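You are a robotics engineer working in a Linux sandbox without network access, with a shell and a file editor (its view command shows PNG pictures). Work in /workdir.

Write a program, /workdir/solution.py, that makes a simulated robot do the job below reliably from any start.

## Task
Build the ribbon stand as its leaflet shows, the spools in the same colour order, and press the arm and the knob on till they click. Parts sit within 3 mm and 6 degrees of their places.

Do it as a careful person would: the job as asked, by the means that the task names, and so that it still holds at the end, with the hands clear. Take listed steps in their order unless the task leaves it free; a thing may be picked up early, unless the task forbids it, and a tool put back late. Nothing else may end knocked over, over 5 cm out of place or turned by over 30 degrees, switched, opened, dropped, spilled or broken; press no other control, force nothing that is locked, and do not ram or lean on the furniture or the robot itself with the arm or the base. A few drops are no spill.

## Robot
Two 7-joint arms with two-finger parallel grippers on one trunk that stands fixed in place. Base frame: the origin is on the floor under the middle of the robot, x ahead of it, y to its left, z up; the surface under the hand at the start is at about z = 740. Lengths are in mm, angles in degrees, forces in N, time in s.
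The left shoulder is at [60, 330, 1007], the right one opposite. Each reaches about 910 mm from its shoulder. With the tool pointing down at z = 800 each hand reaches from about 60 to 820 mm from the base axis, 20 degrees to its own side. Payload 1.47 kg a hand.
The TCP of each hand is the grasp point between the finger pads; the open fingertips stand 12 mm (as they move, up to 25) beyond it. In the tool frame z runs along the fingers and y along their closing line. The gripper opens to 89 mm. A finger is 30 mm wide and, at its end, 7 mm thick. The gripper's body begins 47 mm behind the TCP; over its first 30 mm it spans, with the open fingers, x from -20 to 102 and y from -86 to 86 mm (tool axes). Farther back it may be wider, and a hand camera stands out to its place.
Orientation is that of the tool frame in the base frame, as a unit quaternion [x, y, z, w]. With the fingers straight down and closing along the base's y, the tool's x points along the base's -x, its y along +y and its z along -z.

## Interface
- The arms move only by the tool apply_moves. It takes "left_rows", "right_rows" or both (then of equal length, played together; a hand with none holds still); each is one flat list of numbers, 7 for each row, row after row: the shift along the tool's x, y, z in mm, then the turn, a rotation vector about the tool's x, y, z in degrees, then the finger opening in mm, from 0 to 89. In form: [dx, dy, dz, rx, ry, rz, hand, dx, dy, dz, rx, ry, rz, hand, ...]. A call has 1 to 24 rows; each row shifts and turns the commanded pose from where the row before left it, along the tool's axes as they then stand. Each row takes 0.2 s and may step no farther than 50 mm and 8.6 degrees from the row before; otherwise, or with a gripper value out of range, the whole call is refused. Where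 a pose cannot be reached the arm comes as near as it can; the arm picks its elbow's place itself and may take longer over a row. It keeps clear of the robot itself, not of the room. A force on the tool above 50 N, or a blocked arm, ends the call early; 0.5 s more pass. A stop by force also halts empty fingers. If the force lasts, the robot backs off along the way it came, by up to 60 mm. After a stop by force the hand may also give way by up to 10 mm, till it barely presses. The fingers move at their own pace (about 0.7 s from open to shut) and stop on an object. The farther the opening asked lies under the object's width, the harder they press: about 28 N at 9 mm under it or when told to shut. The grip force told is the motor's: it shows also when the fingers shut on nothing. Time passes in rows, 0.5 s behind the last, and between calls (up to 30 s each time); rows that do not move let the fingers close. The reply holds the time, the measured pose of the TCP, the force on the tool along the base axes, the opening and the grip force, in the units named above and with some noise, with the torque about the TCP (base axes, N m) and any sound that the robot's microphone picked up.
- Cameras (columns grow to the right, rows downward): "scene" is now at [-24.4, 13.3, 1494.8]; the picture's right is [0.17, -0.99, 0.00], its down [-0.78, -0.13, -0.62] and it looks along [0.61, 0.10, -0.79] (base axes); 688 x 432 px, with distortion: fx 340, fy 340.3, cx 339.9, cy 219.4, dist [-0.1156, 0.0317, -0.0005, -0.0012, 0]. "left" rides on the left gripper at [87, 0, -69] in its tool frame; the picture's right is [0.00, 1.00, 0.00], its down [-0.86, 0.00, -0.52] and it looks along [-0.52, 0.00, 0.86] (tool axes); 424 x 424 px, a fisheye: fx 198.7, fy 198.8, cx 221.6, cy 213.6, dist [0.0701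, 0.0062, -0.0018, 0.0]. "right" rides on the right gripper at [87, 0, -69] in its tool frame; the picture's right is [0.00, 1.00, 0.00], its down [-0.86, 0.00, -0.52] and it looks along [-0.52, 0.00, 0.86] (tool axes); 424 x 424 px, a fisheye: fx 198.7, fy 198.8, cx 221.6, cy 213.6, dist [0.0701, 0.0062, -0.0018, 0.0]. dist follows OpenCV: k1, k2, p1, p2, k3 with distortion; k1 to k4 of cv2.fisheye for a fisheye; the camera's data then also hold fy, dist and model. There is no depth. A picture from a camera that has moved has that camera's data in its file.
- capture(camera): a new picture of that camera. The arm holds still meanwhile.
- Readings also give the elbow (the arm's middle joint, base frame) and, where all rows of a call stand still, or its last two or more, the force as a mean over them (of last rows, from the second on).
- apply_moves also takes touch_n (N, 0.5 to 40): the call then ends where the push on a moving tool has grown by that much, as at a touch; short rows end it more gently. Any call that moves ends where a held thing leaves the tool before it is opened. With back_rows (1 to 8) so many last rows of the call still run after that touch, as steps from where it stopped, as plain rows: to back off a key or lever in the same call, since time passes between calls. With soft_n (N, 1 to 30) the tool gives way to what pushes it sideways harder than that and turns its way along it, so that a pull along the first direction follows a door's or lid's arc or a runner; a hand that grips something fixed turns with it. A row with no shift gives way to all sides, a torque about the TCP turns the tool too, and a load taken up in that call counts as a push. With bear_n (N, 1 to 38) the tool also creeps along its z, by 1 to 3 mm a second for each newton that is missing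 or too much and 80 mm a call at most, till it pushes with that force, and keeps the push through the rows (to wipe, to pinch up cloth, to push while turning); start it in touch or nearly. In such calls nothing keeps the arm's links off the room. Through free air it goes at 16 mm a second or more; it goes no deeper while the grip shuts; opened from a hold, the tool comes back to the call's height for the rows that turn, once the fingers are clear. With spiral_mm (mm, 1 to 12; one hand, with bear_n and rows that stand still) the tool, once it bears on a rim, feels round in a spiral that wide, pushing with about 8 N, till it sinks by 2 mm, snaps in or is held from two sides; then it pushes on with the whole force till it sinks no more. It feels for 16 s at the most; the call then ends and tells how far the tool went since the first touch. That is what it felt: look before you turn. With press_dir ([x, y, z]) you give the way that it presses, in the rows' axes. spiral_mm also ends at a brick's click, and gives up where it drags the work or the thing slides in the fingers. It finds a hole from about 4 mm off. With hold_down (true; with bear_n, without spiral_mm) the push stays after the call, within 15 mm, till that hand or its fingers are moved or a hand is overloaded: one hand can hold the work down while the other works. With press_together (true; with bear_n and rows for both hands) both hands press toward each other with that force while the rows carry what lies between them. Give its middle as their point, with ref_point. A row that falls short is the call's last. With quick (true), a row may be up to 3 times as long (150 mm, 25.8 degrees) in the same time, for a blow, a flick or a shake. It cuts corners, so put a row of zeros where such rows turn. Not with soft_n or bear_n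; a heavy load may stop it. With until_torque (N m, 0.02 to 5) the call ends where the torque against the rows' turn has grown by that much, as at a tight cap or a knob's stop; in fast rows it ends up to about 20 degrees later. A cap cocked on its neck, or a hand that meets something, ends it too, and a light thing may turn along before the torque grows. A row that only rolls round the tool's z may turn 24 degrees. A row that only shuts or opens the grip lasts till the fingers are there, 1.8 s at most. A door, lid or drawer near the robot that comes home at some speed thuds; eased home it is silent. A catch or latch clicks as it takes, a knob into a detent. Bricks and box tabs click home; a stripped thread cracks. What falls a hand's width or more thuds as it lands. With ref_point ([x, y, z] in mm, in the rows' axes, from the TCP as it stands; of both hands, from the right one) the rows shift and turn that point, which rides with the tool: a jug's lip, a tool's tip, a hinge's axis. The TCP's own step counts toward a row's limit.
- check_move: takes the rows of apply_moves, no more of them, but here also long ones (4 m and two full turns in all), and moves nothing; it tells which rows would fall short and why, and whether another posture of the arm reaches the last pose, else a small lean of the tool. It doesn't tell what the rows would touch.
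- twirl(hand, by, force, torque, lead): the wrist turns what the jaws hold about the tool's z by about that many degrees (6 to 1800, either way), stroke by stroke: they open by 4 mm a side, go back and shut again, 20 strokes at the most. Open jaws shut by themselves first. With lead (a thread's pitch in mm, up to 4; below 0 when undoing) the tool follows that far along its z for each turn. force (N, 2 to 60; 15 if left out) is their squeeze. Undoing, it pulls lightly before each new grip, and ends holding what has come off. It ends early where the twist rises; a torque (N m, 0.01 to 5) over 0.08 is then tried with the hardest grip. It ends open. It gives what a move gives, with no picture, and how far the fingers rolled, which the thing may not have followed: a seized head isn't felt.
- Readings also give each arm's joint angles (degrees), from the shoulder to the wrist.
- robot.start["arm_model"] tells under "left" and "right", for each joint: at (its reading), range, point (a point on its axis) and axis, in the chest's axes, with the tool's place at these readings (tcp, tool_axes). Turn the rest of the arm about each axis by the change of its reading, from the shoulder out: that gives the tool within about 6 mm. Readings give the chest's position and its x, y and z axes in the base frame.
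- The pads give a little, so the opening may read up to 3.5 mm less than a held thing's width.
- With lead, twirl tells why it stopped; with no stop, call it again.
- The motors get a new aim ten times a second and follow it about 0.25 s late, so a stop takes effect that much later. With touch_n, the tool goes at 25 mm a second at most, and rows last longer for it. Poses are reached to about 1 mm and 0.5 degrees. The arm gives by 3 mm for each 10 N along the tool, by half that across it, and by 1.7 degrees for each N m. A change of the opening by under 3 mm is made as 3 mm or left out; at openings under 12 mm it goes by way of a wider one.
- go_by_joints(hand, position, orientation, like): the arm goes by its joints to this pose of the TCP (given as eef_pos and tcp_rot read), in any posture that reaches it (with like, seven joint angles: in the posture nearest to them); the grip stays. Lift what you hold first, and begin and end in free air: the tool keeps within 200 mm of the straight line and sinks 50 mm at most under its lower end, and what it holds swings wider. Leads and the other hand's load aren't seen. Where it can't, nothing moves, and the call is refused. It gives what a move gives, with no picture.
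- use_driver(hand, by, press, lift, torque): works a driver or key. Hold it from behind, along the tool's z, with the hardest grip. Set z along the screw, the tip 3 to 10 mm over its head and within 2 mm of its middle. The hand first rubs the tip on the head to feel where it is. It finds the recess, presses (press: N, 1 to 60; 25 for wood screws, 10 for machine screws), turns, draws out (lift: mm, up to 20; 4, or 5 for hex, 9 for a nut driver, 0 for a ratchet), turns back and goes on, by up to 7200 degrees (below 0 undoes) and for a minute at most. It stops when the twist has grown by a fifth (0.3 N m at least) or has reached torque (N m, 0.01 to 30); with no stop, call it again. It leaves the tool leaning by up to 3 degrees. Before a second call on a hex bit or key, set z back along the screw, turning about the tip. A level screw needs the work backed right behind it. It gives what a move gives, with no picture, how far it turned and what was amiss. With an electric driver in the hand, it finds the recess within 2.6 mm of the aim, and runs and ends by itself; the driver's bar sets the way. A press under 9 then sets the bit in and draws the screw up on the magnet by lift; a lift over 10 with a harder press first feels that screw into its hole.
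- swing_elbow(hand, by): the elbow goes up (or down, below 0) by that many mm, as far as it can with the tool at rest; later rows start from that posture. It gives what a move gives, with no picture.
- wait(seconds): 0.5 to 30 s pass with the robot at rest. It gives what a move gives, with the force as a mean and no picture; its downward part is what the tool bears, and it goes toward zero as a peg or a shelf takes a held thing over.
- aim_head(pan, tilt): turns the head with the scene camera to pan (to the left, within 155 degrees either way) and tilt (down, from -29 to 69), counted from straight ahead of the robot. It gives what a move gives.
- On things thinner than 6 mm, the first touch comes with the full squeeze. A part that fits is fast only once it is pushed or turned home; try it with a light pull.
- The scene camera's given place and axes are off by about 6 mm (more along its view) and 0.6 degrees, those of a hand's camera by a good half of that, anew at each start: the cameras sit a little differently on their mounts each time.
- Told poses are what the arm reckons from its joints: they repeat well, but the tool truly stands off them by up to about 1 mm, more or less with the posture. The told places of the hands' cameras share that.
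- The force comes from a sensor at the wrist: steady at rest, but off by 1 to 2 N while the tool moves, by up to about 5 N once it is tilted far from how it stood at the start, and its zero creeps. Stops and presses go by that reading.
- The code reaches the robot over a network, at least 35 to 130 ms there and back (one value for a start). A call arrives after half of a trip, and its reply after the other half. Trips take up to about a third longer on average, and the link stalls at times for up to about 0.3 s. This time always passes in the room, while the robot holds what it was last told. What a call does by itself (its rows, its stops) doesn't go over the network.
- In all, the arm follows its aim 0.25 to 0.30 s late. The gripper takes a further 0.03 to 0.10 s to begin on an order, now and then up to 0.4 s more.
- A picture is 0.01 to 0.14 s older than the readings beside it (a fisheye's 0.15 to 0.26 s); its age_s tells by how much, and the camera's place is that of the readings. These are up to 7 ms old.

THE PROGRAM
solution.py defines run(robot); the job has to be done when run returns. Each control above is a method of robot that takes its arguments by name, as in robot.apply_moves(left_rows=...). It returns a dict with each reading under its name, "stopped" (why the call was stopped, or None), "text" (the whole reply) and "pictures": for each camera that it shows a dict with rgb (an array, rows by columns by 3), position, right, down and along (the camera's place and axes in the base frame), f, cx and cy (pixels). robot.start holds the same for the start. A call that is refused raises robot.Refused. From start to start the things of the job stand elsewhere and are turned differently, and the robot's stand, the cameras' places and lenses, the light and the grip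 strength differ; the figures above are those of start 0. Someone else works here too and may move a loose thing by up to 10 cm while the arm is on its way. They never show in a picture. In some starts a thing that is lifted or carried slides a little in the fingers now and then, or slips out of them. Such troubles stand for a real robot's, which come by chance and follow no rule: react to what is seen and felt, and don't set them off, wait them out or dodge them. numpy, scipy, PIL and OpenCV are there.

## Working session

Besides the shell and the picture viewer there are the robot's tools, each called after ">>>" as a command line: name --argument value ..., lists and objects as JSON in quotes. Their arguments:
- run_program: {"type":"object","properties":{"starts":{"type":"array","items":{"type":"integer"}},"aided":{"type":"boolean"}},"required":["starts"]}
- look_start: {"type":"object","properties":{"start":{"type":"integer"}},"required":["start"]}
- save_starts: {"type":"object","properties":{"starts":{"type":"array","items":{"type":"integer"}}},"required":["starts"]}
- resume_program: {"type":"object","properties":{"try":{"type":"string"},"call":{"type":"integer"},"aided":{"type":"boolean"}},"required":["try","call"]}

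Start 0 reads:
time_s: 0.0
left_eef_pos: [483.0, 392.1, 1070.0]
left_tcp_rot: [0.0, 1.0, -0.001, 0.0]
left_ft_force: [0.0, 0.0, 0.0]
left_moment: [0.0, 0.0, 0.0]
left_width: 88.8
left_grip_force: 0.0
left_joint angles: [-84.6, -26.5, 61.3, 109.7, 23.3, 84.3, 151.6]
left_elbow: [95.9, 217.9, 1280.0]
right_eef_pos: [389.8, -38.2, 1067.3]
right_tcp_rot: [-0.001, 1.0, -0.001, 0.001]
right_ft_force: [0.0, 0.0, 0.0]
right_moment: [0.0, 0.0, 0.0]
right_width: 88.8
right_grip_force: 0.0
right_joint angles: [37.7, -7.6, 3.5, 108.7, 0.4, 78.8, -138.9]
right_elbow: [67.9, -319.1, 1304.3]
chest position: [-0.1, -0.0, 1007.0]
chest axes: [[1.0, -0.0004, 0.0], [0.0004, 1.0, 0.0], [0.0, 0.0, 1.0]]
head pan, tilt: [9.8, 52.0]
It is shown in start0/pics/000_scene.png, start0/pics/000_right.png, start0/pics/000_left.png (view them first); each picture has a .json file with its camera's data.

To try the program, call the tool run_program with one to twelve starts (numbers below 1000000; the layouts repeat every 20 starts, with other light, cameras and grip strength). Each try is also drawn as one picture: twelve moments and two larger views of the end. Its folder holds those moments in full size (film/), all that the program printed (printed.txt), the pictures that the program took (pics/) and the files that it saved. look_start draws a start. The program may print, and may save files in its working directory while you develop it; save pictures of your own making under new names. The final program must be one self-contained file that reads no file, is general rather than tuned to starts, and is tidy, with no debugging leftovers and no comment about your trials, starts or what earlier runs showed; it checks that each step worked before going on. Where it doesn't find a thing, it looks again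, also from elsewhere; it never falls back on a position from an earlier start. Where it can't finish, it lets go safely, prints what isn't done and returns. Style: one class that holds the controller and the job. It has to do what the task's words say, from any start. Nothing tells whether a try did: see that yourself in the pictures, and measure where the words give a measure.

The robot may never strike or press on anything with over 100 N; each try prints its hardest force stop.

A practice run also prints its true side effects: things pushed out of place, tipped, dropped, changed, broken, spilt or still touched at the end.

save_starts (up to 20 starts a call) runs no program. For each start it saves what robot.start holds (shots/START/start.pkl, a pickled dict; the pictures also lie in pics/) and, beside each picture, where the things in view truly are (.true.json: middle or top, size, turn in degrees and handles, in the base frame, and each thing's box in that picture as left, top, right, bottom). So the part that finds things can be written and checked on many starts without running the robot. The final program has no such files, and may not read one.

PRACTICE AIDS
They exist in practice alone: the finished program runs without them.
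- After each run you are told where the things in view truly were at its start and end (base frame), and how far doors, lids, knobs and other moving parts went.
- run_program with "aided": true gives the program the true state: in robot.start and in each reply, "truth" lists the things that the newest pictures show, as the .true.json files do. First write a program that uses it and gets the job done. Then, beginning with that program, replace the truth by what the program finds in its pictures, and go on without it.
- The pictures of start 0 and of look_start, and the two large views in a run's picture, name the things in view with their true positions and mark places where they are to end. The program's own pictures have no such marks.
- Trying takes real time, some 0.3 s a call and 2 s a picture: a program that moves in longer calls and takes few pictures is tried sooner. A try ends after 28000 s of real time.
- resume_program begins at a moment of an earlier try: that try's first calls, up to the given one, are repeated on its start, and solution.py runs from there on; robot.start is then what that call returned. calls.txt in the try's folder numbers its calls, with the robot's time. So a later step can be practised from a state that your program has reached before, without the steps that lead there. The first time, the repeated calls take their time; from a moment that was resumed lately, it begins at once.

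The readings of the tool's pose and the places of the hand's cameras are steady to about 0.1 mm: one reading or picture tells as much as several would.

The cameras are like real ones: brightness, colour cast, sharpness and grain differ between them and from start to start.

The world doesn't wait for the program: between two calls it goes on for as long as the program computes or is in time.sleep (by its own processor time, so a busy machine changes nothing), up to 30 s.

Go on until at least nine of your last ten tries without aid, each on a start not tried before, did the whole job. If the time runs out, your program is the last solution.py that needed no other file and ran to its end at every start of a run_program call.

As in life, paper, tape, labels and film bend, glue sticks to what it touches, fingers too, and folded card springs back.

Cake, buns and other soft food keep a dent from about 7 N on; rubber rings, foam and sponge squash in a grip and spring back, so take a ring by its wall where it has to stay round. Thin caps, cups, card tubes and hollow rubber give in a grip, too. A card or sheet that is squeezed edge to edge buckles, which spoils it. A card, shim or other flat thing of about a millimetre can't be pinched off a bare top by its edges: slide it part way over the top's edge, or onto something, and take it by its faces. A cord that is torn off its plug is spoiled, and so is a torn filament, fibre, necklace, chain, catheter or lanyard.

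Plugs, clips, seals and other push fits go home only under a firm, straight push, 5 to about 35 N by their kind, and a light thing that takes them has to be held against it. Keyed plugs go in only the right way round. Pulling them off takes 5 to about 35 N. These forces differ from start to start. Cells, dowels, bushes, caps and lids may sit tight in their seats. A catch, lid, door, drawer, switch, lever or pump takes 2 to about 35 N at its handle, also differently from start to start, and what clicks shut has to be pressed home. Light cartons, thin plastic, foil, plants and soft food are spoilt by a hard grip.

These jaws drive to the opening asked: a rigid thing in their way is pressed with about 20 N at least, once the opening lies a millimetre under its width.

```bash
cd /workdir; ls -laR . | head -50; cat start0/pics/*.json; nproc; python3 -c "import cv2,scipy,numpy;print(cv2.__version__,scipy.__version__,numpy.__version__)"
```

```text
.:
total 16
drwxr-xr-x  4 agent agent 4096 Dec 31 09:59 .
drwxr-xr-x 22 root  root  4096 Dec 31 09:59 ..
drwxr-xr-x  2 agent agent 4096 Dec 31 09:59 pics
drwxr-xr-x  3 agent agent 4096 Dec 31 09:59 start0

./pics:
total 8
drwxr-xr-x 2 agent agent 4096 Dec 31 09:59 .
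drwxr-xr-x 4 agent agent 4096 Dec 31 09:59 ..

./start0:
total 12
drwxr-xr-x 3 agent agent 4096 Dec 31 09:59 .
drwxr-xr-x 4 agent agent 4096 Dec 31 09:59 ..
drwxr-xr-x 2 agent agent 4096 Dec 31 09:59 pics

./start0/pics:
total 952
drwxr-xr-x 2 agent agent   4096 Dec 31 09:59 .
drwxr-xr-x 3 agent agent   4096 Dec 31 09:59 ..
-rw-r--r-- 1 agent agent    266 Jan  1  1970 000_left.json
-rw-r--r-- 1 agent agent 239979 Jan  1  1970 000_left.png
-rw-r--r-- 1 agent agent    266 Jan  1  1970 000_right.json
-rw-r--r-- 1 agent agent 263796 Jan  1  1970 000_right.png
-rw-r--r-- 1 agent agent    275 Jan  1  1970 000_scene.json
-rw-r--r-- 1 agent agent 443090 Jan  1  1970 000_scene.png
{"position": [396.3, 392.6, 1138.9], "right": [-0.0002, 1.0, 0.0001], "down": [0.8568, 0.0002, 0.5157], "along": [0.5157, 0.0003, -0.8568], "f": 198.7, "cx": 221.6, "cy": 213.6, "fy": 198.8, "dist": [0.0701, 0.0062, -0.0018, 0.0], "model": "fisheye", "age_s": 0.227}{"position": [302.5, -38.0, 1135.9], "right": [-0.0013, 1.0, 0.0005], "down": [0.8561, 0.0008, 0.5168], "along": [0.5168, 0.0012, -0.8561], "f": 198.7, "cx": 221.6, "cy": 213.6, "fy": 198.8, "dist": [0.0701, 0.0062, -0.0018, 0.0], "model": "fisheye", "age_s": 0.248}{"position": [-24.4, 13.3, 1494.8], "right": [0.1694, -0.9855, 0.0], "down": [-0.7768, -0.1335, -0.6154], "along": [0.6065, 0.1043, -0.7882], "f": 340.0, "cx": 339.9, "cy": 219.4, "fy": 340.3, "dist": [-0.1156, 0.0317, -0.0005, -0.0012, 0], "model": "radial", "age_s": 0.047}2
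4.12.0 1.16.1 2.3.5
```

View /workdir/start0/pics/000_scene.png

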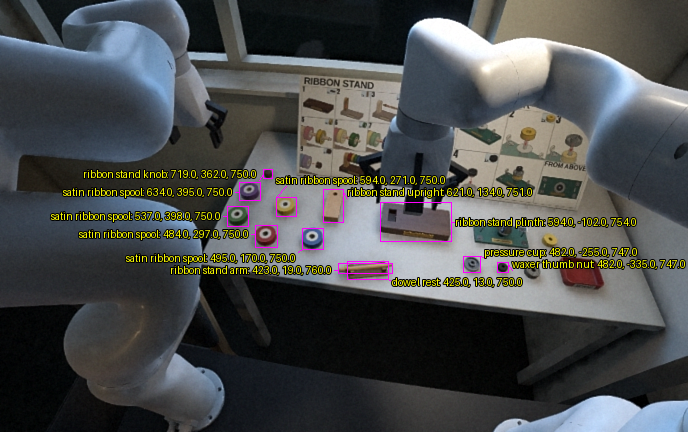

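View /workdir/start0/pics/000_right.png

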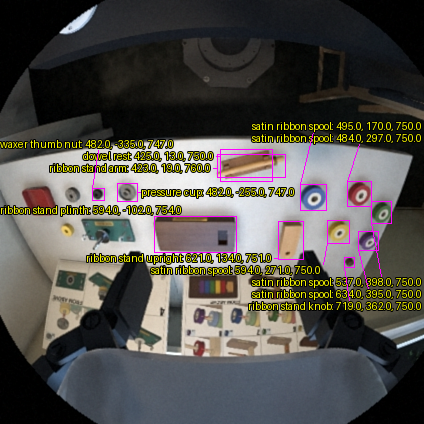

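View /workdir/start0/pics/000_left.png

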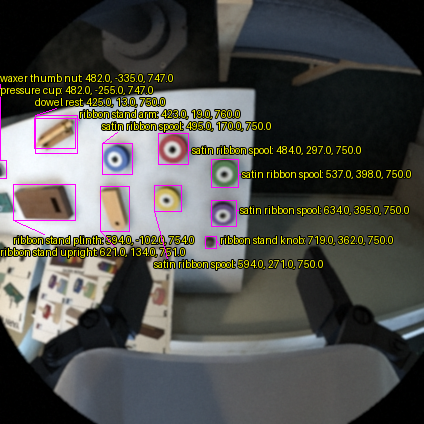

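>>> save_starts --starts '[0,1,2,3,4,5,6,7,8,9,10,11,12,13,14,15,16,17,18,19]'

```text
shots/0: start.pkl, pics/000_scene.true.json, pics/000_right.true.json, pics/000_left.true.json
shots/1: start.pkl, pics/000_scene.true.json, pics/000_right.true.json, pics/000_left.true.json
shots/2: start.pkl, pics/000_scene.true.json, pics/000_right.true.json, pics/000_left.true.json
shots/3: start.pkl, pics/000_scene.true.json, pics/000_right.true.json, pics/000_left.true.json
shots/4: start.pkl, pics/000_scene.true.json, pics/000_right.true.json, pics/000_left.true.json
shots/5: start.pkl, pics/000_scene.true.json, pics/000_right.true.json, pics/000_left.true.json
shots/6: start.pkl, pics/000_scene.true.json, pics/000_right.true.json, pics/000_left.true.json
shots/7: start.pkl, pics/000_scene.true.json, pics/000_right.true.json, pics/000_left.true.json
shots/8: start.pkl, pics/000_scene.true.json, pics/000_right.true.json, pics/000_left.true.json
shots/9: start.pkl, pics/000_scene.true.json, pics/000_right.true.json, pics/000_left.true.json
shots/10: start.pkl, pics/000_scene.true.json, pics/000_right.true.json, pics/000_left.true.json
shots/11: start.pkl, pics/000_scene.true.json, pics/000_right.true.json, pics/000_left.true.json
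shots/12: start.pkl, pics/000_scene.true.json, pics/000_right.true.json, pics/000_left.true.json
shots/13: start.pkl, pics/000_scene.true.json, pics/000_right.true.json, pics/000_left.true.json
shots/14: start.pkl, pics/000_scene.true.json, pics/000_right.true.json, pics/000_left.true.json
shots/15: start.pkl, pics/000_scene.true.json, pics/000_right.true.json, pics/000_left.true.json
shots/16: start.pkl, pics/000_scene.true.json, pics/000_right.true.json, pics/000_left.true.json
shots/17: start.pkl, pics/000_scene.true.json, pics/000_right.true.json, pics/000_left.true.json
shots/18: start.pkl, pics/000_scene.true.json, pics/000_right.true.json, pics/000_left.true.json
shots/19: start.pkl, pics/000_scene.true.json, pics/000_right.true.json, pics/000_left.true.json
```

>>> look_start --start 1

```text
time_s: 0.0
left_eef_pos: [397.0, 530.8, 1088.1]
left_tcp_rot: [0.0, 1.0, 0.001, 0.0]
left_ft_force: [0.0, 0.0, 0.0]
left_moment: [0.0, 0.0, 0.0]
left_width: 88.7
left_grip_force: 0.0
left_joint angles: [-45.3, -17.0, 12.2, 114.1, 3.5, 82.5, 145.9]
left_elbow: [42.0, 295.9, 1302.1]
right_eef_pos: [455.7, 83.0, 1009.4]
right_tcp_rot: [0.0, 1.0, 0.0, 0.0]
right_ft_force: [0.0, 0.0, 0.0]
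right_moment: [0.0, 0.0, 0.0]
right_width: 88.7
right_grip_force: 0.0
right_joint angles: [42.9, 19.0, 4.1, 85.5, -1.4, 75.5, -132.9]
right_elbow: [163.9, -229.1, 1267.0]
chest position: [-0.1, -0.1, 1006.7]
chest axes: [[1.0, 0.0, 0.0], [0.0, 1.0, 0.0], [0.0, 0.0, 1.0]]
head pan, tilt: [19.0, 57.2]
pictures: runs/002_start1/pics/000_scene.png, runs/002_start1/pics/000_right.png, runs/002_start1/pics/000_left.png
```

```bash
cd /workdir; ls -R shots/0 runs; cat shots/0/pics/000_scene.true.json; echo; python3 -c "
import pickle
d=pickle.load(open('shots/0/start.pkl','rb'))
for k,v in d.items():
    if k=='pictures':
        for c,p in v.items(): print(c,{a:(b if a!='rgb' else b.shape) for a,b in p.items()})
    else: print(k,':',v)
"
```

```text
runs:
002_start1

runs/002_start1:
pics

runs/002_start1/pics:
000_left.json
000_left.png
000_right.json
000_right.png
000_scene.json
000_scene.png

shots/0:
pics
start.pkl

shots/0/pics:
000_left.json
000_left.png
000_left.true.json
000_right.json
000_right.png
000_right.true.json
000_scene.json
000_scene.png
000_scene.true.json
{"time_s": 0.0, "things": [{"name": "ribbon stand plinth", "centre": [594.0, -102.0, 754.0], "size": [190.0, 90.0, 28.0], "yaw": -91.0, "tilt": 0, "foot_top_z": [740.0, 768.0], "box": [380, 202, 451, 241]}, {"name": "ribbon stand upright", "centre": [621.0, 134.0, 751.0], "size": [110.0, 44.0, 22.0], "yaw": -179.0, "tilt": 0, "foot_top_z": [740.0, 762.0], "box": [323, 189, 343, 222]}, {"name": "satin ribbon spool", "centre": [484.0, 297.0, 750.0], "size": [56.0, 56.0, 20.0], "yaw": -110.0, "tilt": 0, "foot_top_z": [740.0, 760.0], "box": [255, 225, 277, 247]}, {"name": "satin ribbon spool", "centre": [594.0, 271.0, 750.0], "size": [56.0, 56.0, 20.0], "yaw": 149.0, "tilt": 0, "foot_top_z": [740.0, 760.0],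 "box": [276, 197, 296, 216]}, {"name": "satin ribbon spool", "centre": [537.0, 398.0, 750.0], "size": [56.0, 56.0, 20.0], "yaw": 175.0, "tilt": 0, "foot_top_z": [740.0, 760.0], "box": [227, 206, 248, 226]}, {"name": "satin ribbon spool", "centre": [495.0, 170.0, 750.0], "size": [56.0, 56.0, 20.0], "yaw": 141.0, "tilt": 0, "foot_top_z": [740.0, 760.0], "box": [302, 228, 323, 249]}, {"name": "satin ribbon spool", "centre": [634.0, 395.0, 750.0], "size": [56.0, 56.0, 20.0], "yaw": 135.0, "tilt": 0, "foot_top_z": [740.0, 760.0], "box": [239, 182, 260, 200]}, {"name": "ribbon stand arm", "centre": [423.0, 19.0, 760.0], "size": [20.0, 20.0, 136.0], "yaw": 15.0, "tilt": 90, "foot_top_z": [748.0, 771.0], "box": [338, 263, 392, 273]}, {"name": "ribbon stand knob", "centre": [719.0, 362.0, 750.0], "size": [26.0, 25.0, 20.0], "yaw": 77.0, "tilt": 0, "foot_top_z": [740.0, 760.0], "box": [263, 169, 272, 178]}, {"name": "dowel rest", "centre": [425.0, 13.0, 750.0], "size": [100.0, 40.0, 21.0], "yaw": -75.0, "tilt": 0, "foot_top_z": [740.0, 761.0], "box": [347, 261, 388, 279]}, {"name": "pressure cup", "centre": [482.0, -255.0, 747.0], "size": [42.0, 42.0, 14.0], "yaw": -90.0, "tilt": 0, "foot_top_z": [740.0, 754.0], "box": [463, 256, 480, 272]}, {"name": "waxer thumb nut", "centre": [482.0, -335.0, 747.0], "size": [26.0, 25.0, 15.0], "yaw": -90.0, "tilt": 0, "foot_top_z": [740.0, 755.0], "box": [497, 262, 508, 272]}]}
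stopped : None
text : time_s: 0.0
left_eef_pos: [483.0, 392.1, 1070.0]
left_tcp_rot: [0.0, 1.0, -0.001, 0.0]
left_ft_force: [0.0, 0.0, 0.0]
left_moment: [0.0, 0.0, 0.0]
left_width: 88.8
left_grip_force: 0.0
left_joint angles: [-84.6, -26.5, 61.3, 109.7, 23.3, 84.3, 151.6]
left_elbow: [95.9, 217.9, 1280.0]
right_eef_pos: [389.8, -38.2, 1067.3]
right_tcp_rot: [-0.001, 1.0, -0.001, 0.001]
right_ft_force: [0.0, 0.0, 0.0]
right_moment: [0.0, 0.0, 0.0]
right_width: 88.8
right_grip_force: 0.0
right_joint angles: [37.7, -7.6, 3.5, 108.7, 0.4, 78.8, -138.9]
right_elbow: [67.9, -319.1, 1304.3]
chest position: [-0.1, -0.0, 1007.0]
chest axes: [[1.0, -0.0004, 0.0], [0.0004, 1.0, 0.0], [0.0, 0.0, 1.0]]
head pan, tilt: [9.8, 52.0]
time_s : 0.0
left_eef_pos : [483.0, 392.1, 1070.0]
left_tcp_rot : [0.0, 1.0, -0.001, 0.0]
left_ft_force : [0.0, 0.0, 0.0]
left_moment : [0.0, 0.0, 0.0]
left_width : 88.8
left_grip_force : 0.0
left_joint angles : [-84.6, -26.5, 61.3, 109.7, 23.3, 84.3, 151.6]
left_elbow : [95.9, 217.9, 1280.0]
right_eef_pos : [389.8, -38.2, 1067.3]
right_tcp_rot : [-0.001, 1.0, -0.001, 0.001]
right_ft_force : [0.0, 0.0, 0.0]
right_moment : [0.0, 0.0, 0.0]
right_width : 88.8
right_grip_force : 0.0
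right_joint angles : [37.7, -7.6, 3.5, 108.7, 0.4, 78.8, -138.9]
right_elbow : [67.9, -319.1, 1304.3]
chest position : [-0.1, -0.0, 1007.0]
chest axes : [[1.0, -0.0004, 0.0], [0.0004, 1.0, 0.0], [0.0, 0.0, 1.0]]
head pan, tilt : [9.8, 52.0]
scene {'position': array([ -24.4,   13.3, 1494.8]), 'right': array([ 0.1694, -0.9855,  0.    ]), 'down': array([-0.7768, -0.1335, -0.6154]), 'along': array([ 0.6065,  0.1043, -0.7882]), 'f': 340.0, 'cx': 339.9, 'cy': 219.4, 'fy': 340.3, 'dist': array([-0.1156,  0.0317, -0.0005, -0.0012,  0.    ]), 'model': 'radial', 'age_s': 0.047, 'rgb': (432, 688, 3)}
right {'position': array([ 302.5,  -38. , 1135.9]), 'right': array([-1.3e-03,  1.0e+00,  5.0e-04]), 'down': array([8.561e-01, 8.000e-04, 5.168e-01]), 'along': array([ 0.5168,  0.0012, -0.8561]), 'f': 198.7, 'cx': 221.6, 'cy': 213.6, 'fy': 198.8, 'dist': array([ 0.0701,  0.0062, -0.0018,  0.    ]), 'model': 'fisheye', 'age_s': 0.248, 'rgb': (424, 424, 3)}
left {'position': array([ 396.3,  392.6, 1138.9]), 'right': array([-2.e-04,  1.e+00,  1.e-04]), 'down': array([8.568e-01, 2.000e-04, 5.157e-01]), 'along': array([ 5.157e-01,  3.000e-04, -8.568e-01]), 'f': 198.7, 'cx': 221.6, 'cy': 213.6, 'fy': 198.8, 'dist': array([ 0.0701,  0.0062, -0.0018,  0.    ]), 'model': 'fisheye', 'age_s': 0.227, 'rgb': (424, 424, 3)}
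arm_model : {'left': {'at': [-84.57, -26.55, 61.34, 109.71, 23.28, 84.35, 151.58], 'range': [[-175.0, 175.0], [-116.0, 118.0], [-175.0, 175.0], [-3.0, 181.0], [-175.0, 175.0], [-95.0, 178.0], [-175.0, 175.0]], 'point': [[60.0, 330.0, 0.0], [60.0, 330.0, 0.0], [47.6, 199.6, 262.1], [95.6, 217.7, 273.4], [416.0, 356.6, 310.0], [416.0, 356.6, 310.0], [482.8, 392.6, 212.9]], 'axis': [[0.0, 0.0, -1.0], [-0.9955, 0.0946, 0.0], [0.0423, 0.4449, -0.8946], [-0.4032, 0.8268, 0.3922], [-0.8748, -0.474, 0.0999], [-0.4765, 0.8792, -0.0012], [0.0007, 0.0017, 1.0]], 'slides': [False, False, False, False, False, False, False], 'tcp': [482.7, 392.4, 63.1], 'tool_axes': [[-1.0, -0.0006, 0.0007], [-0.0006, 1.0, -0.0017], [-0.0007, -0.0017, -1.0]]}, 'right': {'at': [37.75, -7.6, 3.54, 108.75, 0.37, 78.83, -138.91], 'range': [[-175.0, 175.0], [-116.0, 118.0], [-175.0, 175.0], [-3.0, 181.0], [-175.0, 175.0], [-95.0, 178.0], [-175.0, 175.0]], 'point': [[60.0, -330.0, 0.0], [60.0, -330.0, 0.0], [29.4, -353.7, 290.4], [68.5, -319.4, 297.4], [332.3, -87.8, 307.1], [332.3, -87.8, 307.1], [389.6, -37.9, 210.1]], 'axis': [[0.0, 0.0, 1.0], [-0.6122, 0.7907, 0.0], [-0.1045, -0.0809, 0.9912], [-0.6594, 0.7518, -0.0082], [0.7386, 0.6457, -0.1937], [-0.6584, 0.7526, -0.0017], [0.0012, -0.0013, -1.0]], 'slides': [False, False, False, False, False, False, False], 'tcp': [389.8, -38.1, 60.3], 'tool_axes': [[-1.0, -0.0015, -0.0012], [-0.0015, 1.0, -0.0013], [0.0012, -0.0013, -1.0]]}}
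```

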